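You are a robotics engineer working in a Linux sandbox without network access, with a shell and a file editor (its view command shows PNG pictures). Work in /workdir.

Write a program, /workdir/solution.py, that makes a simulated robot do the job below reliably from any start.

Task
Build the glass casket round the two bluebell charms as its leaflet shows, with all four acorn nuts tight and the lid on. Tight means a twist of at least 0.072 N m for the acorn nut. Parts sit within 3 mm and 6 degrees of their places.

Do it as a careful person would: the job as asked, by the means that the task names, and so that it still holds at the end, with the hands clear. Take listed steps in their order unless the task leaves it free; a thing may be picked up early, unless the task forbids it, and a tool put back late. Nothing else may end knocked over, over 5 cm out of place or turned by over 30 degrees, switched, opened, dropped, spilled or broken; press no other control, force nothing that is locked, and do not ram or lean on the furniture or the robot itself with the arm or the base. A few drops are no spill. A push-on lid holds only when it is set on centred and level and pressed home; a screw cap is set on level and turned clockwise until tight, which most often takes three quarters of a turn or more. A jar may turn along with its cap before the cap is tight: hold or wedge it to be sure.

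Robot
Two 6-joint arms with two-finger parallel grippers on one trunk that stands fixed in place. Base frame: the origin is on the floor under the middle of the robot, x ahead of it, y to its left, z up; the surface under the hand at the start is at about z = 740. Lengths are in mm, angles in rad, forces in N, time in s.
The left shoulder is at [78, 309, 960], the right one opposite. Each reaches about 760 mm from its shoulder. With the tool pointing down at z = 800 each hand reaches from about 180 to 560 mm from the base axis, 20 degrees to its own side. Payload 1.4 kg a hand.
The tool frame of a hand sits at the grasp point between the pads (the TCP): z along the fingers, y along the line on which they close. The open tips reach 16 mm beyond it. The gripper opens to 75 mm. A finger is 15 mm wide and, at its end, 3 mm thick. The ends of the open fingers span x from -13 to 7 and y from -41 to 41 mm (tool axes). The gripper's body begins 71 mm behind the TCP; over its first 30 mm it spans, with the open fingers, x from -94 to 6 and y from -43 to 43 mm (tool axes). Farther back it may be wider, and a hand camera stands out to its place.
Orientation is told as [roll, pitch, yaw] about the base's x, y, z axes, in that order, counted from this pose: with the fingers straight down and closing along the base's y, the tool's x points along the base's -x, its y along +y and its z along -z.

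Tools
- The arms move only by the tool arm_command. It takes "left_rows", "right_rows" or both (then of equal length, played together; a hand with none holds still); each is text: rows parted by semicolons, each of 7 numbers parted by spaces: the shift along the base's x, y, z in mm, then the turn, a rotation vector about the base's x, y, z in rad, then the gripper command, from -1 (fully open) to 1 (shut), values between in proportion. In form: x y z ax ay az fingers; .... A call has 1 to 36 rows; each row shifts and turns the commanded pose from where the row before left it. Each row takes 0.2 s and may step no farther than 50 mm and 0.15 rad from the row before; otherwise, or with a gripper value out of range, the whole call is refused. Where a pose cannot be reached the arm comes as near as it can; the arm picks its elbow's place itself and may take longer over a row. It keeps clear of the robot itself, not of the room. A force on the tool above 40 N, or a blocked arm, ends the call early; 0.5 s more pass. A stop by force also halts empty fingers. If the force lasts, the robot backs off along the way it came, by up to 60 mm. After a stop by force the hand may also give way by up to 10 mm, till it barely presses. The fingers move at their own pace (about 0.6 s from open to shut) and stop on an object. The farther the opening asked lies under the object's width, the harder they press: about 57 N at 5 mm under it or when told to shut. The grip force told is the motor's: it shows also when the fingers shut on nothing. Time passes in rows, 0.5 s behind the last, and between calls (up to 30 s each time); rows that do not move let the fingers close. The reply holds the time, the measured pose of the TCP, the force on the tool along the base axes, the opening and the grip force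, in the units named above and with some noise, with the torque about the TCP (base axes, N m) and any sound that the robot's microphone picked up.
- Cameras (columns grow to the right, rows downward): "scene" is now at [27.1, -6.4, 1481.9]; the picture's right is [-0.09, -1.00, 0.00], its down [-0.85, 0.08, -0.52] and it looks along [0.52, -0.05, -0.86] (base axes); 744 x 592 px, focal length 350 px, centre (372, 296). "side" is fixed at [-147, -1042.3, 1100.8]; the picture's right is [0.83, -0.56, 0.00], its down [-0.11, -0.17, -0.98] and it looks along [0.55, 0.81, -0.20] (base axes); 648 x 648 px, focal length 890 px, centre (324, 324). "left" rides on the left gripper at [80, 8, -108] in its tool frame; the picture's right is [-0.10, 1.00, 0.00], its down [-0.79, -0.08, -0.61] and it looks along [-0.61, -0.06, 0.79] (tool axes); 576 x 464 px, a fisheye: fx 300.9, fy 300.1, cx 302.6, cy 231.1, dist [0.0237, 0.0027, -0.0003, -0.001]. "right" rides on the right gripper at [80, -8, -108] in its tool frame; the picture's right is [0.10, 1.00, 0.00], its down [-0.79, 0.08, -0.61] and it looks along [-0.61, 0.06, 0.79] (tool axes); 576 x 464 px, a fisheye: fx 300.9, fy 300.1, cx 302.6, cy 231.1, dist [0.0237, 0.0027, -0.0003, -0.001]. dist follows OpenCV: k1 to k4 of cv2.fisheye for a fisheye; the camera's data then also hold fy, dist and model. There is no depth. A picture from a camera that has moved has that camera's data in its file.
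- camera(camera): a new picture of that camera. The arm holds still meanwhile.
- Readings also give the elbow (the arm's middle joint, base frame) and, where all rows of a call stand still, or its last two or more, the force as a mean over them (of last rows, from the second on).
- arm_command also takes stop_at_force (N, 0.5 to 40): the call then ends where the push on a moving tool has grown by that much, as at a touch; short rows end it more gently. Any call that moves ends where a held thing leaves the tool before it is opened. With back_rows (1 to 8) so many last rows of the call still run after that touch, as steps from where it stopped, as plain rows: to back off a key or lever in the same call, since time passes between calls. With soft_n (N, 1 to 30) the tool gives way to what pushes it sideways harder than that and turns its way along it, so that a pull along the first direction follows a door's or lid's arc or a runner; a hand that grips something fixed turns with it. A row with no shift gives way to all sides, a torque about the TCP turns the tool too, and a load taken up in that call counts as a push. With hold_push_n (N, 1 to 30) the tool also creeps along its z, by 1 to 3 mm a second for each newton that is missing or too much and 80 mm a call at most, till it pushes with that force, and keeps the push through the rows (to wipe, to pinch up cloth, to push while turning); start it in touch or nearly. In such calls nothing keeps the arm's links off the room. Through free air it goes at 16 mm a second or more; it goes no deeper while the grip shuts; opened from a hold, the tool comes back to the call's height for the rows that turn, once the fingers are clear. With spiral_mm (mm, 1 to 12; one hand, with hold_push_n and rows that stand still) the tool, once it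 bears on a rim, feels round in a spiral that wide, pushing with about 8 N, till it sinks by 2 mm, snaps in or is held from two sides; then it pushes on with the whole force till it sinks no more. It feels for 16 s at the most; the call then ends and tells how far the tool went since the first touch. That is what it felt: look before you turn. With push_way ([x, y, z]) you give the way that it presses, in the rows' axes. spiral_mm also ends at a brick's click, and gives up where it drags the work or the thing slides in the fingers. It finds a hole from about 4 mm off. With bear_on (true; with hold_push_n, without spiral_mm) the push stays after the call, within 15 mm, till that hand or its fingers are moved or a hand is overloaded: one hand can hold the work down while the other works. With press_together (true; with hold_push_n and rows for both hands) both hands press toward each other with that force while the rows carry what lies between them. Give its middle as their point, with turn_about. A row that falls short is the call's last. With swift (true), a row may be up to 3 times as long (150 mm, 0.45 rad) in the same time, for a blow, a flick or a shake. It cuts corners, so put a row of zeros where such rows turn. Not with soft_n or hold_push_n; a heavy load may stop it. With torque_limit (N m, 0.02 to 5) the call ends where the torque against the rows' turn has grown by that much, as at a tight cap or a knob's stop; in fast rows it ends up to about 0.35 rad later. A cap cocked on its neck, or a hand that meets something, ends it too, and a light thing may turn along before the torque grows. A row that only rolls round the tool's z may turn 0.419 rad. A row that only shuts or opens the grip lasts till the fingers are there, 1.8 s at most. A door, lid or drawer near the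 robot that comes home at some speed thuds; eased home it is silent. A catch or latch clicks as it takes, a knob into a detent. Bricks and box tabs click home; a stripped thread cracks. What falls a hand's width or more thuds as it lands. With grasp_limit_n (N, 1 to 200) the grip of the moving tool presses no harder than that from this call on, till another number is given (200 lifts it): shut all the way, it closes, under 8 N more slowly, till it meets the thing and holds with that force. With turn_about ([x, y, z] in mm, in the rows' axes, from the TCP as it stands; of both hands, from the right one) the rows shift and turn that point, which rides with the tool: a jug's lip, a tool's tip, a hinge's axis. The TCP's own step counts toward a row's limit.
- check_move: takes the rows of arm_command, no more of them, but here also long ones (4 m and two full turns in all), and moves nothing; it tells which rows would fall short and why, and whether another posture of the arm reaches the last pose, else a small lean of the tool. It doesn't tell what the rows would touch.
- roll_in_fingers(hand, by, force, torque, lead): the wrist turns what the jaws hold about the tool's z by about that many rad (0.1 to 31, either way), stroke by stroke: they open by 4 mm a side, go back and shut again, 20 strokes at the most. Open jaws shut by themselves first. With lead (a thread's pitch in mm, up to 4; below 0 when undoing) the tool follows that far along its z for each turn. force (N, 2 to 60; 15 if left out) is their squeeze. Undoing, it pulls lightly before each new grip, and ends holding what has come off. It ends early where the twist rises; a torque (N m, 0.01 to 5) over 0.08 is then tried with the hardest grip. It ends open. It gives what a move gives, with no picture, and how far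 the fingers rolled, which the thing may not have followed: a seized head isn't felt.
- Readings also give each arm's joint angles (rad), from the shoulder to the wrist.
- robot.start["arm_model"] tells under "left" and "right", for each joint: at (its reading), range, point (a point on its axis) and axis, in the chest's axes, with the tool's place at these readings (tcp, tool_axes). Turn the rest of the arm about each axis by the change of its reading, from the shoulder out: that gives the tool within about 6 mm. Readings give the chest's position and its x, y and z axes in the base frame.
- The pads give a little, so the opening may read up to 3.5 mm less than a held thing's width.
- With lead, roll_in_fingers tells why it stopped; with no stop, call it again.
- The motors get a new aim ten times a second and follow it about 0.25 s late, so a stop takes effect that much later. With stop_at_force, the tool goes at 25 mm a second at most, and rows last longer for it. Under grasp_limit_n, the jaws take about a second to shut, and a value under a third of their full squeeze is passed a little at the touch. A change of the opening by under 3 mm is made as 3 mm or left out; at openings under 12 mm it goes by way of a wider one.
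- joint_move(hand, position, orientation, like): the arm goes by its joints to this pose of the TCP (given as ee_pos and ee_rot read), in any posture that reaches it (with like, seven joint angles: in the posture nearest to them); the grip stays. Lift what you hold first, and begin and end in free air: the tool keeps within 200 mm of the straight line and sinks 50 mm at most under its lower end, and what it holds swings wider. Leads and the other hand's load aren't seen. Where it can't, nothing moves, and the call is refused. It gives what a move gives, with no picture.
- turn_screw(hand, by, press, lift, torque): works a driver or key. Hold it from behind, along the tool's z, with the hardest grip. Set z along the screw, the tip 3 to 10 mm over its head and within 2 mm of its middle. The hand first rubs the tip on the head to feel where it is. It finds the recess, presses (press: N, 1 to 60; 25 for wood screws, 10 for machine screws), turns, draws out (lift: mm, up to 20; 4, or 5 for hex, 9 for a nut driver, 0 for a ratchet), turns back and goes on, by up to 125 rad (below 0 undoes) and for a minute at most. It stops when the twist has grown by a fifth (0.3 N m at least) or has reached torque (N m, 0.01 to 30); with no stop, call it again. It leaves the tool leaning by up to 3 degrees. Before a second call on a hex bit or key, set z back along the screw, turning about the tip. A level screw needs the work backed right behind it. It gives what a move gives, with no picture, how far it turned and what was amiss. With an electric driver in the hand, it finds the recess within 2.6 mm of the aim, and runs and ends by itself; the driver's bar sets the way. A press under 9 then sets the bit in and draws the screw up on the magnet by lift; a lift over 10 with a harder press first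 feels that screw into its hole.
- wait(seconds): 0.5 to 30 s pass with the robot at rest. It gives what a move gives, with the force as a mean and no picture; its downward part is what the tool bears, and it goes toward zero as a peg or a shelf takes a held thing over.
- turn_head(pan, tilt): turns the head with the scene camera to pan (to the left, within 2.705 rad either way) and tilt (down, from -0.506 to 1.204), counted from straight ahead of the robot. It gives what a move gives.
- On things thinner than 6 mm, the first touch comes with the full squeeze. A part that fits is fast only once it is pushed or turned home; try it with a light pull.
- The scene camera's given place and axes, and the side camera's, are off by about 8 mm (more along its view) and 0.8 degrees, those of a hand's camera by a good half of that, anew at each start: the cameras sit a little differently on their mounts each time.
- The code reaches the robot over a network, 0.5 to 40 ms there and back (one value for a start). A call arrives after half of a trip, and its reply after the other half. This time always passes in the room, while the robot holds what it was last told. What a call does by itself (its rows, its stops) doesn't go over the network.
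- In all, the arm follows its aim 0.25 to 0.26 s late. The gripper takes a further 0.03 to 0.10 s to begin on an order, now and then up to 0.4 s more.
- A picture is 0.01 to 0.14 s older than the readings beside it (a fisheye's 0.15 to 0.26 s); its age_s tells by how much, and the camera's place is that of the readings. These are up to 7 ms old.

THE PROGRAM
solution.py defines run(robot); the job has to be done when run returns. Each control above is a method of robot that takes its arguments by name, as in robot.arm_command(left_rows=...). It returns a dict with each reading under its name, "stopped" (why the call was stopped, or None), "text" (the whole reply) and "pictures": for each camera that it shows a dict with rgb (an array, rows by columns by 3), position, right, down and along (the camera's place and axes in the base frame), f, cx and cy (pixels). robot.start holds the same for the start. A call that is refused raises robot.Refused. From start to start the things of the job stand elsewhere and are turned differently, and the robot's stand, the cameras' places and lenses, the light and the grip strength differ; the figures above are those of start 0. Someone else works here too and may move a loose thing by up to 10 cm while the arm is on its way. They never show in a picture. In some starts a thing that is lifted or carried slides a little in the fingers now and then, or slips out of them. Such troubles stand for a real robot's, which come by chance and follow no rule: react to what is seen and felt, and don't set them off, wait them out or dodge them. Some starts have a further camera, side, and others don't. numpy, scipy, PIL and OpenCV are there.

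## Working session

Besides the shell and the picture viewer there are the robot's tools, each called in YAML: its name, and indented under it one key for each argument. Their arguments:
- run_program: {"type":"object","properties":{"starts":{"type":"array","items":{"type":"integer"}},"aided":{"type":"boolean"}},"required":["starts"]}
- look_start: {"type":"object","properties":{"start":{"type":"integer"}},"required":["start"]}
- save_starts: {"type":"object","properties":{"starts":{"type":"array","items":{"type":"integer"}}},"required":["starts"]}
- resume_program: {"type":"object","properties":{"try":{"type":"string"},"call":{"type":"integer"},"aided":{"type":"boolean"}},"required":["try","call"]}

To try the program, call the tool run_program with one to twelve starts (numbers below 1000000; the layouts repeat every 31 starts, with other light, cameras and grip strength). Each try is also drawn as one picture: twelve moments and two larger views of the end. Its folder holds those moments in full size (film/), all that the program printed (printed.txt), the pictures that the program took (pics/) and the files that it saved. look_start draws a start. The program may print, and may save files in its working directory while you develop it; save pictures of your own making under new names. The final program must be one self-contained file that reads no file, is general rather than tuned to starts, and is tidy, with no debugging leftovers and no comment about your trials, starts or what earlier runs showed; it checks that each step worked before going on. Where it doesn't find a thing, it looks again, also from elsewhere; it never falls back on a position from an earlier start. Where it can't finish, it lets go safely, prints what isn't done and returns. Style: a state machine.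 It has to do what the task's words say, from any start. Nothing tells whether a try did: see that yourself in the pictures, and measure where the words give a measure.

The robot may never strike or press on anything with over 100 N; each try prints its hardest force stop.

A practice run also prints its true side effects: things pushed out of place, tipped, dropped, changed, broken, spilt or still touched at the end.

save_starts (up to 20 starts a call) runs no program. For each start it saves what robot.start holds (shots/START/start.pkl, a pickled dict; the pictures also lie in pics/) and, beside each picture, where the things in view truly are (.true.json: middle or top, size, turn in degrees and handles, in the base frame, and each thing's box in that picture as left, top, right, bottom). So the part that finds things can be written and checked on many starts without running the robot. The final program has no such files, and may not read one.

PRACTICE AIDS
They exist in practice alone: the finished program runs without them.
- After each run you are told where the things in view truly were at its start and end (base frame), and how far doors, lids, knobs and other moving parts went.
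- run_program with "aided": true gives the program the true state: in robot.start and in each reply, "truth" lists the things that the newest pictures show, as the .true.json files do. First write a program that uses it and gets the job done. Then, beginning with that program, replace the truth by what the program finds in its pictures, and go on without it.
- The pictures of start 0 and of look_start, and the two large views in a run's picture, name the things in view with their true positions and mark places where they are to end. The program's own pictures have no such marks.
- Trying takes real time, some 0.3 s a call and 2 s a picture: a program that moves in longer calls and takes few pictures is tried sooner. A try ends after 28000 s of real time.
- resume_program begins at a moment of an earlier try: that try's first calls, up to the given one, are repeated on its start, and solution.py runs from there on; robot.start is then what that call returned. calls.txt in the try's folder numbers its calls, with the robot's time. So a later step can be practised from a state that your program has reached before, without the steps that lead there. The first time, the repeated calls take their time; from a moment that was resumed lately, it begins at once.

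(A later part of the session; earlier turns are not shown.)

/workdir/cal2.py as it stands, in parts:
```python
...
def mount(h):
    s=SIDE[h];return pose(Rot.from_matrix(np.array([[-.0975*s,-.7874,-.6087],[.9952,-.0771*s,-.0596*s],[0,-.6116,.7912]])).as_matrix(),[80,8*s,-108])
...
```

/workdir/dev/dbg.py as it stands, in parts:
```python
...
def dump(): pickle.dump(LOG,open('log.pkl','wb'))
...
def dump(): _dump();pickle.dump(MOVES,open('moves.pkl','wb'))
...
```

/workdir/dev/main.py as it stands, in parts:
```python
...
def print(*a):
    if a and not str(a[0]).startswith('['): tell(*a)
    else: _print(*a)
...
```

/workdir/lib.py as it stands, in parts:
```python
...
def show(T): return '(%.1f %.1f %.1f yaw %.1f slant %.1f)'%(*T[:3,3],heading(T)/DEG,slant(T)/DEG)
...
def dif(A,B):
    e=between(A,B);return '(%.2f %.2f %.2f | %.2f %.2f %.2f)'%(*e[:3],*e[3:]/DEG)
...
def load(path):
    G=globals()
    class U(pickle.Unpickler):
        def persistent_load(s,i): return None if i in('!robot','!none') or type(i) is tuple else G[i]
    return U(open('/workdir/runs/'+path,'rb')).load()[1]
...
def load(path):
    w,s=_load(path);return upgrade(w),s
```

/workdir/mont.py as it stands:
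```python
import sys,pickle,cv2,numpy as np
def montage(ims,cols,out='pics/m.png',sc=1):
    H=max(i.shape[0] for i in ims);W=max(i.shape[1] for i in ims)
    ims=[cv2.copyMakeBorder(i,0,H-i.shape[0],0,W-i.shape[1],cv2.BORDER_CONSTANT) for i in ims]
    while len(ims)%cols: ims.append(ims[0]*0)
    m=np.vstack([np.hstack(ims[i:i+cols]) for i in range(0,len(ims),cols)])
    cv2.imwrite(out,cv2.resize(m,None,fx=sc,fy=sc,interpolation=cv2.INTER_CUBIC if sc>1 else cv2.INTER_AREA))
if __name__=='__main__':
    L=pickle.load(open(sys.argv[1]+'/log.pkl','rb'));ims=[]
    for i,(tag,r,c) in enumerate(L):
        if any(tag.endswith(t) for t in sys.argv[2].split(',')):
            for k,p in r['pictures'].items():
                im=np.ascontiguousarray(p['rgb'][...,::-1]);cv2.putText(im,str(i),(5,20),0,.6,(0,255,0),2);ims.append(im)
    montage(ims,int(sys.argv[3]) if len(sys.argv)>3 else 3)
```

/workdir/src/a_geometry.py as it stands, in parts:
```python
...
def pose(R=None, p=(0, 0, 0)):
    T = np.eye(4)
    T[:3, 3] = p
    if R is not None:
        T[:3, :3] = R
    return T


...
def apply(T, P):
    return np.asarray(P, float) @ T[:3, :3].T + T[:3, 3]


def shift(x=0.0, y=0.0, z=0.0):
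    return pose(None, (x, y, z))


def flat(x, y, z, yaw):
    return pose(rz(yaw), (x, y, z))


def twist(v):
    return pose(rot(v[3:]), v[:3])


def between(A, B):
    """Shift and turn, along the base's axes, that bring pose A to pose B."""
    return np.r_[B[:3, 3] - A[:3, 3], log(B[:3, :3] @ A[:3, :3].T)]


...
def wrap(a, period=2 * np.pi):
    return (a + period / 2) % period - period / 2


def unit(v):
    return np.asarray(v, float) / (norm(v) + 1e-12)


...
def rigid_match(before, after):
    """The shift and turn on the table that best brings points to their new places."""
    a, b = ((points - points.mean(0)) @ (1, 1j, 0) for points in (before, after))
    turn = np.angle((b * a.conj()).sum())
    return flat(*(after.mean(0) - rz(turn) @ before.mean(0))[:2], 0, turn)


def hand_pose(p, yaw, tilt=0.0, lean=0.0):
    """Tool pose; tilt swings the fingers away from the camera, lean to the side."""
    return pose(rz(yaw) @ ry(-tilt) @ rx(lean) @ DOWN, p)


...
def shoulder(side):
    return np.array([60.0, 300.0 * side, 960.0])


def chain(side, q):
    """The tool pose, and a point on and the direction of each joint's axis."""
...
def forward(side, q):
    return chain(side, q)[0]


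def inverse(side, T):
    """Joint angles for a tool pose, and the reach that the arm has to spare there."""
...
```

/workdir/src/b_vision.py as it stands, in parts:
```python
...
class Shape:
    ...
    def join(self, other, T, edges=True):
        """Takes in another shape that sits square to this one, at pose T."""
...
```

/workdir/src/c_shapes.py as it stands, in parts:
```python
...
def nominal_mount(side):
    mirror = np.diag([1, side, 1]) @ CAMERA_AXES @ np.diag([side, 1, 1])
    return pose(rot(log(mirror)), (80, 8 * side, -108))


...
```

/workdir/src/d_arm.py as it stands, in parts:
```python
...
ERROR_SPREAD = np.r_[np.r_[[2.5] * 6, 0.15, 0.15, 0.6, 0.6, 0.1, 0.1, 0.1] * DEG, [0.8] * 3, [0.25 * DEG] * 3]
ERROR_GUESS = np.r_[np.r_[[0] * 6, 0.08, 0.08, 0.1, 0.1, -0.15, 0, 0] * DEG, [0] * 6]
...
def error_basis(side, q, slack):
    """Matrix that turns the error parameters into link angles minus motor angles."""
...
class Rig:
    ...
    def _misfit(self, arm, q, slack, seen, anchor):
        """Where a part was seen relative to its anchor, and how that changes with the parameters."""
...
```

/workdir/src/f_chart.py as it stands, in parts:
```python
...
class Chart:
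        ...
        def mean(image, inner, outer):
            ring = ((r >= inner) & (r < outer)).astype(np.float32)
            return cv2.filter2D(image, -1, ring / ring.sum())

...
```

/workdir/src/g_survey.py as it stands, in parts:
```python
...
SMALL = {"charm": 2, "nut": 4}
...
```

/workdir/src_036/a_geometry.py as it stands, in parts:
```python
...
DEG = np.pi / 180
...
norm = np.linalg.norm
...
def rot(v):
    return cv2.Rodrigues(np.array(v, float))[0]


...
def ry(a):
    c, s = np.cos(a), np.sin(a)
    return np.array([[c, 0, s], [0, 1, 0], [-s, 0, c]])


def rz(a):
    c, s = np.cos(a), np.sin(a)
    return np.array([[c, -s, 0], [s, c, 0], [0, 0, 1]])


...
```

```bash
cd /workdir; export OMP_NUM_THREADS=1; cat > t2.py <<'E'
from lib import *
names={'base':'casket base','cushion':'velvet cushion','lid':'casket lid','rim':'casket rim','nut':'acorn nut','charm':'bluebell charm'}
for d in sorted(glob.glob('runs/036_*')):
    cks=sorted(glob.glob(d+'/ck_*place_base*'))
    if not cks: continue
    w,s=load(cks[0][5:]);t=pickle.load(open(d+'/truth0.pkl','rb'))
    A=[];B=[];K=[]
    for th in w.scene.things:
        if th.kind in names and (th.anchor is not None or th.kind in SMALL):
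            c=[np.array(k['centre']) for k in t if k['name']==names[th.kind]]
            if not c: continue
            p=apply(th.pose,(9,0,6)) if th.kind=='charm' else apply(th.pose,(0,0,9)) if th.kind=='nut' else th.place
            c=min(c,key=lambda c:norm(c[:2]-p[:2]))
            if norm(c[:2]-p[:2])<35: A.append(p);B.append(c);K.append(th.kind[:2])
    A=np.array(A);B=np.array(B);T=rigid_match(A,B);r=(B-apply(T,A))[:,:2]
    print(d[-2:],show(T),' '.join('%s(%d,%d: %.1f %.1f)'%(k,*b[:2],*x) for k,b,x in zip(K,B,r)))
E
python3 t2.py
```

```text
62 (-1.0 -0.3 0.0 yaw 1.5 slant 0.0) cu(390,52: -0.7 -0.6) li(408,-147: -1.3 0.3) ba(533,13: -0.1 -0.6) ch(571,-310: -0.5 1.0) nu(515,-321: -0.7 0.4) nu(642,-256: 2.8 0.2) nu(617,-306: 0.4 -0.4) nu(685,-240: 0.4 -1.3) ch(356,-260: -0.3 1.0)
64 (1.8 0.3 0.0 yaw -0.2 slant 0.0) cu(332,110: 0.2 0.5) li(391,-118: 0.0 0.2) ba(510,88: -0.0 -0.7) ch(694,-154: 0.7 -0.9) ch(312,-345: 1.0 -1.3) nu(280,-231: -0.4 0.1) nu(312,-151: 0.1 0.3) nu(362,44: -0.4 2.7) nu(387,3: -1.2 -0.9)
65 (2.5 3.2 0.0 yaw -1.8 slant 0.0) cu(460,72: 0.4 -0.5) li(398,-65: 0.7 -0.9) ba(569,60: -0.0 -0.0) ch(715,-251: 0.1 0.8) ch(660,-382: 0.2 -0.1) nu(422,-248: -0.1 0.2) nu(530,-209: -1.2 -0.3) nu(353,-335: 0.7 0.6) nu(492,-306: -0.8 0.3)
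66 (10.9 -0.3 0.0 yaw -0.7 slant 0.0) cu(402,65: -0.3 1.4) li(429,-169: 0.6 0.5) ba(598,63: -1.7 -0.5) ch(572,-293: 0.7 -0.6) nu(383,-331: 0.5 0.2) nu(476,-39: -0.0 0.0) ch(539,-181: -0.5 0.1) nu(784,-171: 0.5 -1.0) nu(492,13: 0.3 -0.2)
67 (-8.0 -1.5 0.0 yaw 1.1 slant 0.0) cu(429,38: 3.4 -1.6) li(326,-156: 1.4 -0.9) ba(518,-110: 2.8 -2.6) ri(390,-267: 1.5 -1.2) ch(301,-411: 0.3 -0.5) nu(402,-449: -0.1 0.1) nu(517,-472: 0.9 -2.0) nu(305,-47: 2.3 -2.2) ch(192,-229: 2.6 -0.2) nu(305,-47: -15.0 11.1)
68 (7.2 4.6 0.0 yaw -2.0 slant 0.0) cu(392,207: -0.9 -1.6) li(367,2: -0.1 -0.8) ba(554,144: -0.8 -0.6) ch(481,-31: 1.9 0.1) ch(359,-230: 1.4 1.7) nu(347,96: 0.1 0.5) nu(408,-176: -3.2 1.0) nu(417,88: 0.1 0.2) nu(726,-98: 1.5 -0.3)
69 (11.2 -0.7 0.0 yaw 0.2 slant 0.0) cu(380,198: -0.2 0.3) li(402,-10: 1.2 1.5) ba(556,195: -0.1 -2.2) ch(683,-122: 3.3 -3.1) ch(372,-183: 5.1 -0.2) nu(606,106: -2.5 -1.8) nu(493,-28: -4.5 2.9) nu(344,114: -1.4 3.4) nu(537,-104: -0.9 -0.8)
70 (3.4 0.1 0.0 yaw -1.4 slant 0.0) cu(405,63: 0.1 -0.9) li(459,-144: -0.5 1.0) ba(528,63: -0.9 -0.2) nu(345,-317: 0.8 0.9) ch(350,-378: 0.9 1.2) ch(640,-301: 0.3 0.4) nu(617,-33: -1.8 -1.2) nu(707,-235: 0.6 -1.9) nu(344,-255: 0.5 0.7)
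71 (-4.1 -0.6 0.0 yaw 0.1 slant 0.0) cu(424,95: -0.2 -1.2) li(409,-49: -0.4 -0.1) ba(558,67: -0.6 -0.9) ch(385,-291: 1.6 -0.3) ch(343,-212: 1.0 -0.7) nu(680,-196: -0.3 -1.3) nu(531,-282: 0.3 -0.0) nu(372,-161: 0.9 -0.7) nu(327,-19: -2.4 5.1)
73 (-5.3 1.8 0.0 yaw -1.0 slant 0.0) cu(400,11: 1.5 -0.6) li(460,-220: 0.3 1.0) ba(547,-21: -0.4 -0.1) ch(572,-337: -0.6 1.3) ch(343,-83: 0.2 -2.2) nu(370,-178: -0.3 0.2) nu(704,-219: -0.4 0.8) nu(693,-265: -0.4 -0.8) nu(341,-247: 0.1 0.5)
75 (-3.5 0.5 0.0 yaw -1.3 slant 0.0) cu(515,82: 0.3 -0.0) li(423,-80: 0.5 -0.0) ba(639,39: -0.6 -0.5) ri(602,-145: 0.1 -0.1) ch(447,-189: 0.2 -0.8) ch(442,-317: 0.7 -0.1) nu(526,-303: -0.3 0.3) nu(389,-248: 0.7 -0.3) nu(619,-316: -1.0 0.8) nu(443,-228: -0.7 0.6)
76 (7.3 3.2 0.0 yaw 0.2 slant 0.0) cu(382,40: 0.9 -0.4) li(440,-105: 0.2 0.1) ba(550,83: -1.0 -1.2) nu(541,-250: -0.4 0.3) ch(429,-229: 1.4 0.2) nu(334,-237: -0.5 1.4) nu(505,-77: 0.2 0.1) ch(354,-67: -0.1 -1.2) nu(506,-161: -0.7 0.7)
```

```bash
cd /workdir; export OMP_NUM_THREADS=1; ls runs/036_start69/ck* | tr '\n' ' '; cat > t2.py <<'E'
from lib import *
w,s=load('037_start69/ck_0288_fit_charms.pkl')
for *sg,W in w.sightings:
    m,J=w._misfit(*sg);print(sg[0].name[0],sg[4],np.r_[m[:3],m[3:]/DEG],round(m@W@m,1),'dist',round(norm(sg[3][:3,3])),(sg[1]/DEG).round())
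for a in w.arms: print(np.r_[a.errors[:13]/DEG,a.errors[13:16],a.errors[16:]/DEG], dif(nominal_mount(a.side),a.mount))
E
python3 t2.py
```

```text
runs/036_start69/ck_0043_find_parts.pkl runs/036_start69/ck_0074_place_base.pkl runs/036_start69/ck_0082_recover.pkl runs/036_start69/ck_0088_place_base.pkl runs/036_start69/ck_0108_place_base.pkl runs/036_start69/ck_0132_fit_cushion.pkl runs/036_start69/ck_0132_place_base.pkl runs/036_start69/ck_0176_fit_charms.pkl runs/036_start69/ck_0218_fit_charms.pkl runs/036_start69/ck_0218_recover.pkl runs/036_start69/ck_0264_fit_charms.pkl runs/036_start69/ck_0264_recover.pkl l 0 [-0.04  0.17 -1.9   0.73  0.26  0.14] 34.0 dist 283 [ -5.  31.  83.  54.  94. -43.]
l 1 [-0.64 -0.01 -1.49  0.22  0.37  0.05] 22.1 dist 224 [ 5. 50. 63. 48. 79. -6.]
l 2 [ 0.51 -1.58 -1.09  0.07  0.14  0.03] 8.0 dist 214 [  1.   7. 141.   6.  60. -48.]
l 2 [-0.79 -0.   -0.85 -0.48  0.45 -0.18] 4.9 dist 216 [22. 56. 63. 77. 96.  2.]
l 1 [ 0.66  0.48  0.68 -0.03 -0.1   0.53] 37.4 dist 222 [ 13.  28. 108.   7.  94.  10.]
l 2 [ 0.3   0.69 -1.37 -0.2   0.55 -0.08] 6.2 dist 227 [12. 32. 95. 63. 95. 96.]
l 1 [-0.3   0.53 -0.2   0.34  0.02 -0.2 ] 7.7 dist 268 [12. 32. 95. 63. 95. 96.]
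l 2 [-0.81 -0.15 -2.42 -0.5   1.2   0.14] 19.1 dist 217 [-1. 36. 99. 51. 72. 36.]
l 1 [-0.22  0.16 -0.85  0.23  0.27  0.16] 14.2 dist 208 [13. 58. 51. 57. 91. -1.]
r 2 [ 3.46  0.83  0.52  0.16 -0.02  0.16] 47.9 dist 296 [57. 54. 44. 62. 95. 48.]
r 1 [ 0.24  0.02  0.34 -0.06  0.11 -0.1 ] 2.9 dist 223 [ 51.  65.  48.  19. 105.   6.]
r 3 [-0.52 -0.49  0.17  0.22 -0.11 -0.34] 5.8 dist 215 [ 53.  25. 116.  11. 122.  47.]
r 3 [ 0.22 -0.43 -0.88  0.13  0.21  0.08] 4.1 dist 224 [39. 60. 47. 71. 86. -1.]
r 1 [ 0.29 -0.14 -0.21 -0.03  0.14 -0.19] 5.5 dist 226 [49. 63. 50. 19. 99.  4.]
r 3 [ 0.2  -0.01  0.31 -0.38  0.29  0.06] 2.1 dist 234 [ 47.  57.  49.  82.  88. -96.]
r 3 [ 0.25  0.91  1.18 -0.44  1.06  0.23] 8.8 dist 223 [ 57.  59.  56.  68. 111. -40.]
r 1 [ 0.27  0.13 -0.62  0.05  0.02 -0.23] 6.0 dist 224 [46. 63. 51. 18. 91.  1.]
r 3 [-0.26  0.1  -0.48 -0.39 -0.11  0.12] 2.0 dist 204 [39. 56. 61. 61. 91. 23.]
r 4 [ 0.42  0.18 -0.32  0.52  0.74  0.15] 3.0 dist 275 [ 44.  43.  66.  69.  92. -13.]
r 4 [-0.4  -0.04 -0.42 -0.1   0.06 -0.02] 1.5 dist 210 [39. 47. 76. 55. 91. 27.]
l 1 [-0.33 -0.15 -0.3   0.2   0.03  0.02] 2.3 dist 242 [ 13.  44.  78.  57.  91. 100.]
l 5 [-0.37 -1.27  0.5  -0.38  0.09 -0.37] 20.3 dist 241 [38. 32. 97. 48. 90. 36.]
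l 2 [-0.63  0.1   0.08  0.15  0.46  0.05] 2.1 dist 189 [ 23.  28. 111.  35.  89. -38.]
l 5 [ 0.19  0.11  0.25 -0.21  0.18 -0.09] 4.5 dist 178 [ 48.  45.  84.  44.  88. -44.]
l 5 [ 0.05  0.08  0.29 -0.25  0.1   0.03] 3.3 dist 164 [ 47.  47.  85.  42.  88. -44.]
l 5 [ 0.03  0.03  0.44 -0.2   0.13  0.  ] 2.6 dist 164 [ 47.  47.  85.  42.  88. -44.]
l 5 [-0.08  0.04  0.26 -0.21  0.15  0.06] 3.0 dist 165 [ 47.  47.  85.  42.  88. -44.]
l 5 [-0.32 -0.18  0.27 -0.24  0.26  0.09] 6.3 dist 164 [ 47.  46.  86.  40.  88. -44.]
l 6 [ 0.57 -1.3   0.9  -0.23  0.12 -0.19] 19.3 dist 207 [ 47.  42.  82.  50.  87. -44.]
l 6 [ 0.89 -0.8  -0.22 -0.41  0.34 -0.09] 16.6 dist 209 [42. 51. 65. 61. 91. 24.]
r 6 [-0.48 -0.05 -0.27 -0.02  0.25  0.02] 3.1 dist 207 [42. 50. 73. 55. 91. 14.]
r 6 [-0.64  0.78  0.26  0.07  0.1   0.09] 6.2 dist 192 [43. 52. 74. 53. 91. 15.]
r 6 [-0.37  0.69  0.18  0.05  0.13  0.06] 4.0 dist 193 [43. 53. 72. 55. 91. 15.]
r 7 [-1.67  0.27 -0.15 -0.09  0.35  0.13] 16.5 dist 239 [43. 49. 66. 65. 91. 15.]
r 7 [0.13 0.41 0.41 0.25 0.36 0.07] 8.0 dist 232 [ 51.  45.  74.  59.  92. -51.]
l 7 [ 1.23 -0.67  0.94 -0.04 -0.15 -0.22] 17.4 dist 191 [  51.   43.   82.   53.   87. -101.]
l 8 [ 0.57  0.15  0.98 -0.05 -0.19  0.06] 8.1 dist 180 [ 53.  43.  86.  48.  90. -99.]
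l 8 [-0.3  -0.3   0.27 -0.12  0.    0.02] 1.9 dist 168 [  51.   45.   85.   48.   85. -100.]
l 8 [ 0.02  0.04  0.18 -0.04  0.02 -0.03] 0.5 dist 167 [  51.   45.   85.   48.   84. -100.]
l 8 [-0.1   0.01  0.35 -0.13 -0.04  0.03] 1.7 dist 168 [  51.   45.   85.   48.   85. -100.]
l 9 [ 0.05  0.16  0.75 -0.06 -0.17 -0.11] 4.6 dist 212 [  51.   41.   81.   57.   85. -100.]
l 9 [-0.04 -0.17  1.19  0.16  0.09  0.16] 7.2 dist 208 [ 51.  56.  54.  67.  91. -27.]
[-0.26  0.16  0.87  1.33 -0.62  1.11  0.08 -0.07 -0.05 -0.14 -0.09  0.17  0.   -0.52 -0.28 -1.05  0.35 -0.13  0.01] (2.50 -6.10 -2.13 | -0.01 -0.28 -0.13)
[-0.49 -0.79  2.19  0.8  -0.96 -1.43  0.08  0.31 -0.    0.85 -0.13  0.15  0.24 -0.02  0.23  0.36 -0.19 -0.54 -0.03] (8.34 0.40 -7.59 | -0.13 -0.08 -0.07)
```

```bash
cd /workdir; export OMP_NUM_THREADS=1; cat > t2.py <<'E'
from lib import *
from scipy.optimize import least_squares
names={'base':'casket base','cushion':'velvet cushion','lid':'casket lid','rim':'casket rim'}
data=[]
for d in sorted(glob.glob('runs/036_*')):
    cks=sorted(glob.glob(d+'/ck_*place_base*'))
    if not cks: continue
    w,s=load(cks[0][5:]);t=pickle.load(open(d+'/truth0.pkl','rb'))
    tr={}
    for th in w.scene.things:
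        if th.kind in names and th.anchor is not None:
            k=[k for k in t if k['name']==names[th.kind]][0]
            a=w.anchors[th.anchor];yaw=a[3]+wrap(k['yaw']*DEG-a[3],np.pi/2)
            tr[th.anchor]=flat(*k['centre'][:2],w.levels[th.anchor],yaw)
    for arm in w.arms:
        S=[(q,sl,arm.mount@seen,tr[an],np.linalg.cholesky(W).T) for a,q,sl,seen,an,W in w.sightings if a is arm and an in tr]
        data.append((d[-2:],arm.side,S))
print([k for k in t if k['name']=='casket base'])
pickle.dump(data,open('caldata.pkl','wb'))
def fit(side,S,extra,sd):
    def res(x):
        e=ERROR_GUESS+x[:19]*ERROR_SPREAD;ex=x[19:]*sd;out=[x]
        for q,sl,seen,W,L in S:
            l=q+error_basis(side,q,sl)@e[:-6]
            T=extra(side,l,ex,q)@twist(e[-6:])@seen
            out.append(L@between(W,T))
        return np.concatenate(out)
    r=least_squares(res,np.zeros(19+len(sd)));return 2*r.cost,r.x
def links(side,l,ex,q):
    T,p,a=chain(side,l);return shift(*(unit(p[2]-p[1])*ex[0]+unit(p[3]-p[2])*ex[1]+unit(p[4]-p[3])*ex[2]))@T
M={'none':(lambda s,l,ex,q:forward(s,l),[]),
'shift':(lambda s,l,ex,q:shift(*ex)@forward(s,l),[5,5,5]),
'tilt':(lambda s,l,ex,q:shift(*shoulder(s))@pose(rot((*ex,0)))@shift(*-shoulder(s))@forward(s,l),[DEG,DEG]),
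'links':(links,[3,3,3]),
'scale':(lambda s,l,ex,q:forward(s,l+ex*(q-(0.5,.7,1.4,.8,1.57,0))),[.02]*6),
'seat':(lambda s,l,ex,q:forward(s,l)@twist(ex),[4,4,4,DEG,DEG,DEG]),
}
for n,side,S in data:
    out=[]
    for k,(f,sd) in M.items():
        c,x=fit(side,S,f,np.array(sd));out.append('%s %.0f'%(k,c))
        if k=='none': e=(ERROR_GUESS+x[:19]*ERROR_SPREAD)[:13]/DEG
    print(n,side,len(S)*6,' '.join(out),e)
E
time python3 t2.py
```

```text
[{'name': 'casket base', 'centre': [550.0, 83.0, 773.0], 'size': [130.0, 90.0, 67.0], 'yaw': 80.0, 'tilt': 0, 'foot_top_z': [740.0, 807.0]}]
62 1 72 none 207 shift 83 tilt 144 links 141 scale 144 seat 204 [ 0.12 -1.7   2.46 -2.69 -0.49 -1.72  0.17  0.01  0.54  0.67 -0.09 -0.02  0.15]
62 -1 66 none 165 shift 78 tilt 78 links 109 scale 81 seat 157 [ 0.07  0.61 -0.57  0.5   0.63 -4.   -0.    0.04  0.56 -0.79 -0.14  0.04  0.03]
64 1 54 none 109 shift 67 tilt 75 links 104 scale 78 seat 93 [-0.67  0.48 -0.24  0.73 -0.19  0.69 -0.05  0.26  0.23  0.49 -0.19 -0.01 -0.09]
64 -1 60 none 76 shift 72 tilt 66 links 72 scale 69 seat 68 [ 0.08 -0.45  0.9  -0.95  0.61  2.48  0.08  0.07  0.57  0.3  -0.12  0.01  0.13]
65 1 36 none 141 shift 67 tilt 99 links 96 scale 91 seat 100 [-0.8   1.98 -2.86  2.36  0.38  1.39 -0.15  0.51  0.43 -0.33 -0.18  0.2   0.01]
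65 -1 90 none 88 shift 48 tilt 79 links 60 scale 63 seat 79 [ 0.71 -1.03  1.49 -2.12  0.9   0.05  0.09  0.    0.71  0.94 -0.04 -0.04  0.13]
66 1 42 none 268 shift 88 tilt 167 links 244 scale 141 seat 238 [-0.23  3.51 -5.    5.37  1.41 -1.32 -0.07  0.33  0.52  0.21 -0.25 -0.12 -0.29]
66 -1 54 none 79 shift 27 tilt 59 links 58 scale 55 seat 76 [-0.52  0.41 -0.64  0.95 -0.5   0.61  0.02  0.1   0.45 -0.29 -0.13  0.16  0.13]
67 1 48 none 62 shift 30 tilt 46 links 52 scale 42 seat 42 [ 0.68 -1.7   2.69 -2.75  0.6   1.88  0.1   0.25 -0.35  1.   -0.1   0.02  0.23]
67 -1 60 none 49 shift 38 tilt 41 links 43 scale 45 seat 45 [-0.06 -0.4   0.59 -0.75 -0.39 -0.81  0.07 -0.    0.49  0.31 -0.07  0.07  0.03]
68 1 72 none 737 shift 78 tilt 464 links 436 scale 340 seat 723 [-0.6   2.92 -4.01  4.65  0.09 -1.54 -0.23  0.41  0.57 -2.27 -0.29 -0.16 -0.09]
68 -1 60 none 147 shift 116 tilt 81 links 142 scale 142 seat 136 [ 0.79 -0.12  0.7  -1.44  1.88 -1.64  0.07  0.05  0.2   0.33 -0.14  0.1   0.04]
69 1 48 none 205 shift 44 tilt 162 links 143 scale 135 seat 162 [-0.71  1.73 -2.09  2.44 -0.64  0.25 -0.09  0.07  0.67 -0.48 -0.12 -0.21 -0.2 ]
69 -1 48 none 115 shift 30 tilt 80 links 93 scale 80 seat 98 [-0.93  1.03 -1.29  2.   -0.91 -1.69 -0.01  0.    0.63 -0.8  -0.14  0.11  0.12]
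70 1 24 none 101 shift 31 tilt 49 links 47 scale 45 seat 62 [-1.22  1.98 -2.57  2.79 -1.42 -1.86 -0.09  0.38  0.97  0.73 -0.25 -0.07  0.3 ]
70 -1 60 none 68 shift 60 tilt 49 links 65 scale 64 seat 62 [ 0.29 -0.99  1.49 -1.56 -0.1  -1.57  0.15  0.05  0.22  0.76 -0.1   0.02  0.11]
71 1 30 none 37 shift 32 tilt 22 links 34 scale 25 seat 25 [-0.29 -1.44  2.15 -2.23 -0.37  1.18  0.1   0.2   0.44  0.55 -0.17  0.1   0.16]
71 -1 84 none 92 shift 72 tilt 86 links 77 scale 77 seat 85 [-0.19 -1.09  1.83 -1.62 -0.62  2.16  0.1   0.11  0.21  0.76 -0.07  0.05  0.13]
73 1 36 none 198 shift 177 tilt 141 links 155 scale 162 seat 186 [ 0.23 -1.49  2.34 -1.85  1.6   1.89  0.26  0.32 -0.41 -0.58 -0.04  0.13 -0.  ]
73 -1 54 none 197 shift 100 tilt 195 links 139 scale 169 seat 176 [ 0.71 -2.3   3.27 -3.7   0.85 -0.01  0.25 -0.14  0.51  1.01 -0.08 -0.13  0.15]
75 1 36 none 14 shift 10 tilt 6 links 13 scale 10 seat 6 [-0.38  0.51 -1.26  1.06 -0.11  0.42  0.1   0.21  0.31  0.34 -0.14  0.    0.08]
75 -1 66 none 314 shift 56 tilt 289 links 121 scale 114 seat 279 [ 0.37 -2.18  3.89 -3.92 -0.14 -0.91  0.11  0.28  0.3   2.14 -0.06 -0.22  0.01]
76 1 24 none 38 shift 16 tilt 26 links 26 scale 20 seat 29 [-1.56  0.43 -0.05  0.82 -3.   -1.54 -0.06 -0.    0.32  0.02 -0.11  0.   -0.07]
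76 -1 72 none 263 shift 125 tilt 147 links 164 scale 175 seat 259 [-0.43  1.46 -1.96  1.83  0.42 -3.03 -0.05  0.07  0.84 -0.78 -0.13  0.09  0.07]
real	0m52.675s
user	0m52.517s
sys	0m0.052s
```

```bash
cd /workdir; export OMP_NUM_THREADS=1; python3 - <<'E'
s=open('t2.py').read()
s=s[:s.index('for n,side,S in data:')]+'''
for n,side,S in data:
    c,x=fit(side,S,M['shift'][0],np.array([15,15,15]));e=(ERROR_GUESS+x[:19]*ERROR_SPREAD)[:13]/DEG
    t=pickle.load(open('runs/036_start%s/truth0.pkl'%n,'rb'));b=[k for k in t if k['name']=='casket base'][0]
    print(n,side,len(S)*6,round(c),x[19:]*15,e,b['foot_top_z'])
'''
open('t2.py','w').write(s)
E
python3 t2.py
```

```text
[{'name': 'casket base', 'centre': [550.0, 83.0, 773.0], 'size': [130.0, 90.0, 67.0], 'yaw': 80.0, 'tilt': 0, 'foot_top_z': [740.0, 807.0]}]
62 1 72 79 [-10.1    0.63   6.3 ] [-0.4   0.7   0.08 -2.76 -0.33 -2.13 -0.02  0.21  0.35  0.31 -0.13  0.   -0.  ] [740.0, 807.0]
62 -1 66 76 [ 6.16  4.44 -1.6 ] [ 0.09 -1.08  1.68  0.07  0.74 -3.97  0.13 -0.04  0.5   0.17 -0.11  0.06  0.08] [740.0, 807.0]
64 1 54 66 [3.92 4.53 0.27] [-0.04  0.14  0.07  0.65 -0.52  1.24 -0.01  0.17  0.51  0.11 -0.16  0.02  0.05] [740.0, 807.0]
64 -1 60 72 [-1.24  0.72  1.6 ] [-0.04 -0.22  0.79 -1.06  0.68  2.37  0.06  0.09  0.56  0.28 -0.13  0.04  0.14] [740.0, 807.0]
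65 1 36 63 [10.3  -1.46 -0.94] [-0.35 -0.16  0.53  1.93  0.54  1.59  0.03  0.28  0.31  0.16 -0.14  0.15  0.05] [740.0, 807.0]
65 -1 90 47 [-4.53 -0.49  0.55] [ 0.54 -0.29  0.23 -1.79  1.04 -0.12  0.06 -0.05  0.65  0.24 -0.07  0.04  0.16] [740.0, 807.0]
66 1 42 78 [15.07  5.81 -7.94] [ 0.77  0.06 -1.21  4.74  0.94 -0.38  0.13  0.01  0.6   0.1  -0.17  0.07 -0.07] [740.0, 807.0]
66 -1 54 26 [ 5.75 -1.39 -2.14] [-0.19 -0.59  0.64  0.77 -0.77  0.93  0.09  0.06  0.5   0.15 -0.12  0.05  0.12] [740.0, 807.0]
67 1 48 28 [-7.89  0.2   2.24] [ 0.2  -0.18  0.53 -2.38  1.    1.58  0.03  0.22 -0.07  0.35 -0.11 -0.01  0.09] [740.0, 807.0]
67 -1 60 38 [-1.77  0.67  1.62] [-0.21 -0.05  0.38 -0.95 -0.33 -0.95  0.03  0.04  0.49  0.03 -0.1   0.04  0.03] [740.0, 807.0]
68 1 72 67 [16.62 -1.44 -4.53] [-0.34 -0.19  0.04  4.42 -0.32 -1.37  0.08  0.08  0.44  0.16 -0.13  0.09  0.08] [740.0, 807.0]
68 -1 60 115 [-5.45  2.51  4.08] [ 0.35  0.69  0.07 -1.5   1.96 -2.08  0.03  0.05  0.01  0.1  -0.22  0.19  0.08] [740.0, 807.0]
69 1 48 38 [11.54  6.49  2.36] [ 0.13 -0.17  1.12  1.21 -1.18  1.    0.04  0.09  0.46  0.23 -0.11  0.04  0.07] [740.0, 807.0]
69 -1 48 28 [ 8.4  -1.25 -3.07] [-0.5  -0.45  0.79  1.51 -1.51 -1.29  0.08  0.08  0.28  0.25 -0.11  0.03  0.02] [740.0, 807.0]
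70 1 24 26 [ 9.05 -7.4  -5.07] [-1.38 -0.68  0.4   2.59 -0.99 -2.07  0.11  0.27  0.91  0.36 -0.19  0.06  0.1 ] [740.0, 807.0]
70 -1 60 59 [-2.79  1.2  -1.71] [ 0.05 -0.8   0.78 -1.16 -0.03 -1.79  0.14  0.06  0.3   0.41 -0.1   0.06  0.11] [740.0, 807.0]
71 1 30 31 [-2.31 -0.62 -4.25] [-0.43 -1.45  1.28 -1.59 -0.33  1.06  0.08  0.23  0.57  0.41 -0.16  0.09  0.13] [740.0, 807.0]
71 -1 84 71 [-4.35 -0.22  0.41] [-0.4  -0.28  0.5  -1.22 -0.56  1.96  0.07  0.02  0.25  0.32 -0.11  0.09  0.12] [740.0, 807.0]
73 1 36 170 [-7.97  2.47 17.66] [-0.06  1.96  0.39 -3.24  1.67  1.67  0.06  0.4  -0.45 -0.88 -0.05  0.24 -0.19] [740.0, 807.0]
73 -1 54 96 [-10.32   3.94  -1.59] [-0.06 -1.16  1.03 -2.99  1.11 -0.74  0.12  0.15  0.58  0.24 -0.13  0.02  0.06] [740.0, 807.0]
75 1 36 9 [ 3.09  1.33 -5.89] [-0.14 -0.66 -0.55  1.45 -0.24  0.56  0.15  0.18  0.34  0.41 -0.14  0.    0.11] [740.0, 807.0]
75 -1 66 52 [-10.56  -1.29   1.21] [ 0.07 -0.17  0.26 -2.91  0.11 -1.22  0.06 -0.07  0.49  0.3  -0.09  0.03  0.09] [740.0, 807.0]
76 1 24 15 [5.78 0.92 2.67] [-1.31 -0.02  1.15  0.67 -3.3  -1.36  0.01  0.07  0.01  0.33 -0.12  0.    0.04] [740.0, 807.0]
76 -1 72 122 [ 8.55  3.56 -1.52] [-0.21 -0.49  0.92  1.19  0.42 -2.84  0.08  0.04  0.85  0.11 -0.11 -0.03  0.15] [740.0, 807.0]
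```

```bash
cd /workdir; export OMP_NUM_THREADS=1; cat > t3.py <<'E'
from lib import *
from scipy.optimize import least_squares
data=pickle.load(open('caldata.pkl','rb'))
def fit(side,S,extra,sd):
    def res(x):
        e=ERROR_GUESS+x[:19]*ERROR_SPREAD;ex=x[19:]*sd;out=[x]
        for q,sl,seen,W,L in S:
            l=q+error_basis(side,q,sl)@e[:-6]
            T=extra(side,l,ex,q)@twist(e[-6:])@seen
            m=L@between(W,T);out.append(m/(1+m@m/30)**.25)
        return np.concatenate(out)
    r=least_squares(res,np.zeros(19+len(sd)));return 2*r.cost,r.x
def inframe(k):
    def f(side,l,ex,q):
        T,p,a=chain(side,l)
        R=rz(-side*l[0])
        if k==4: R=R@ry(l[1]+l[2]+l[3]-np.pi)
        return shift(*R@ex)@T
    return f
def readpos(side,l,ex,q):
    T=forward(side,l);T[:3,3]=forward(side,q+np.r_[ex*DEG/5,0,0,0])[:3,3];return T
M={'none':(lambda s,l,ex,q:forward(s,l),[]),
'shift':(lambda s,l,ex,q:shift(*ex)@forward(s,l),[10,10,10]),
'az':(inframe(1),[10,10,10]),'link4':(inframe(4),[10,10,10]),'readpos':(readpos,[5,5,5])}
tot={k:0 for k in M}
for n,side,S in data:
    out=[]
    for k,(f,sd) in M.items():
        c,x=fit(side,S,f,np.array(sd));out.append('%s %.0f %s'%(k,c,(x[19:]*sd).round() if k in('az','link4') else ''));tot[k]+=c
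    print(n,side,len(S)*6,' '.join(out))
print(tot)
E
time python3 t3.py
```

```text
62 1 72 none 161  shift 72  az 89 [-9. -5.  7.] link4 131 [-2. -5. -1.] readpos 273 
62 -1 66 none 132  shift 68  az 87 [ 6.  2. -0.] link4 117 [0. 3. 3.] readpos 177 
64 1 54 none 93  shift 59  az 73 [1. 5. 1.] link4 74 [ 1.  5. -0.] readpos 150 
64 -1 60 none 63  shift 58  az 56 [-1.  2.  2.] link4 55 [-0.  2.  2.] readpos 128 
65 1 36 none 112  shift 51  az 65 [11. -3. -1.] link4 89 [ 4. -6.  6.] readpos 168 
65 -1 90 none 82  shift 45  az 43 [-4.  2.  0.] link4 75 [-1.  1.  2.] readpos 117 
66 1 42 none 181  shift 70  az 112 [ 8. 10. -5.] link4 129 [ 1. 11.  1.] readpos 311 
66 -1 54 none 67  shift 25  az 44 [ 4. -3. -2.] link4 61 [-0. -2.  1.] readpos 150 
67 1 48 none 58  shift 28  az 49 [-4. -2.  2.] link4 50 [-3. -2.  3.] readpos 65 
67 -1 60 none 46  shift 36  az 27 [-1.  3.  0.] link4 28 [-0.  3.  0.] readpos 73 
68 1 72 none 396  shift 64  az 224 [16. -1. -2.] link4 367 [ 2. -2.  7.] readpos 607 
68 -1 60 none 120  shift 97  az 94 [-2.  6.  4.] link4 95 [2. 5. 3.] readpos 170 
69 1 48 none 158  shift 35  az 61 [9. 8. 2.] link4 100 [0. 7. 6.] readpos 178 
69 -1 48 none 94  shift 27  az 52 [ 5. -6. -3.] link4 72 [ 0. -5. -3.] readpos 174 
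70 1 24 none 81  shift 25  az 23 [11. -9. -7.] link4 36 [  1. -10.  10.] readpos 102 
70 -1 60 none 62  shift 55  az 49 [-2.  3. -1.] link4 49 [-3.  3. -1.] readpos 95 
71 1 30 none 35  shift 29  az 28 [-2. -4. -8.] link4 29 [-3. -1.  3.] readpos 56 
71 -1 84 none 83  shift 66  az 63 [-4.  3.  0.] link4 81 [-0.  1.  1.] readpos 143 
73 1 36 none 109  shift 105  az 100 [-5. -4.  6.] link4 103 [-0. -4.  4.] readpos 145 
73 -1 54 none 146  shift 72  az 84 [-9.  5.  3.] link4 123 [-4.  4. -1.] readpos 193 
75 1 36 none 13  shift 10  az 12 [ 1. -1. -7.] link4 12 [-2. -1.  1.] readpos 66 
75 -1 66 none 236  shift 49  az 63 [-10.   5.  -4.] link4 223 [-1.  4.  0.] readpos 268 
76 1 24 none 35  shift 15  az 22 [5. 4. 6.] link4 23 [ 5.  4. -2.] readpos 53 
76 -1 72 none 194  shift 99  az 123 [ 7.  1. -1.] link4 179 [1. 3. 3.] readpos 285 
{'none': np.float64(2756.355112193977), 'shift': np.float64(1259.5006624854877), 'az': np.float64(1642.9883712001986), 'link4': np.float64(2298.6074537648938), 'readpos': np.float64(4145.617649188032)}
real	0m54.790s
user	0m54.685s
sys	0m0.044s
```

```bash
cd /workdir; export OMP_NUM_THREADS=1; cat > t4.py <<'E'
exec(open('t3.py').read().split('M={')[0])
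ERROR_SPREAD[:6]=np.array([.7,.8,.8,2.3,1.5,2])*DEG
out=[]
for n,side,S in data:
    c,x=fit(side,S,lambda s,l,ex,q:shift(*ex)@forward(s,l),np.array([10,10,10]));e=(ERROR_GUESS+x[:19]*ERROR_SPREAD)
    st=json.load(open('runs/036_start%s/pics/000_%s.json'%(n,'left' if side>0 else 'right'))) if 0 else None
    # position error of the tool at sample poses
    errs=[]
    for p in ((300,300),(400,200),(450,100),(350,0),(520,250)):
      for z in (780,980):
        T=hand_pose((p[0],p[1]*side,z),0);q=inverse(side,T)[0]
        errs.append(x[19:]*10+(forward(side,q+error_basis(side,q,0)@e[:-6])@twist(e[-6:]))[:3,3]-forward(side,q)[:3,3])
    out.append((c,e,x[19:]*10,np.array(errs),side))
print(sum(o[0] for o in out))
ok=[o for o in out if o[0]<90]
E_=np.array([o[3]*(1,o[4],1) for o in ok]);print(E_.mean(0),E_.std(0))
P=np.array([o[1] for o in ok]);print('mean',P.mean(0)[:13]/DEG,P.mean(0)[13:16],P.mean(0)[16:]/DEG);print('sd',P.std(0)[:13]/DEG,P.std(0)[13:16],P.std(0)[16:]/DEG)
Sh=np.array([o[2]*(1,o[4],1) for o in ok]);A=np.c_[P[:,:6]/DEG,np.ones(len(P))]
B=np.linalg.lstsq(A,Sh,rcond=None)[0];print(B.T,(Sh-A@B).std(0),Sh.std(0))
q=inverse(1,hand_pose((350,300,850),0))[0];T,p,a=chain(1,q);print(-np.cross(a,T[:3,3]-p).T*DEG)
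E
time python3 t4.py
```

```text
1308.9273578886525
[[ 1.73  0.27  1.36]
 [ 0.13  0.26  0.71]
 [ 1.06  0.88  0.93]
 [ 0.62  0.99  0.6 ]
 [ 0.95  1.43  0.09]
 [ 1.64  1.08  0.3 ]
 [ 1.44  1.54  0.45]
 [ 1.63  1.37  0.34]
 [ 0.51  1.07 -0.32]
 [ 1.29  0.91  0.19]] [[1.91 1.56 0.78]
 [1.21 1.58 1.04]
 [1.43 2.54 0.73]
 [0.88 2.56 0.77]
 [1.19 4.01 0.73]
 [1.16 4.05 0.79]
 [2.27 6.06 0.8 ]
 [2.   6.11 0.75]
 [1.03 1.68 0.74]
 [1.22 1.6  0.76]]
mean [-0.17 -0.22  0.38  0.05 -0.19 -0.22  0.06  0.1   0.44  0.24 -0.13  0.05  0.07] [-0.12 -0.12 -0.24] [ 0.18 -0.24  0.01]
sd [0.42 0.34 0.42 2.12 0.99 1.59 0.04 0.09 0.18 0.11 0.03 0.04 0.05] [0.27 0.54 0.2 ] [0.13 0.12 0.04]
[[ 2.21  1.35  4.57  4.07 -0.48  0.13  0.31]
 [ 7.06  1.43 -0.78  0.01 -2.99  0.56  1.77]
 [ 0.14  5.72  3.05 -0.75 -0.02  0.08 -0.2 ]] [0.62 0.75 0.53] [8.17 2.96 2.5 ]
[[-0.    1.92  6.25  4.19  0.    0.  ]
 [ 5.06 -0.   -0.    0.   -2.9   0.77]
 [-0.    4.71  3.13 -0.77 -0.   -0.  ]]
real	0m11.321s
user	0m11.177s
sys	0m0.068s
```

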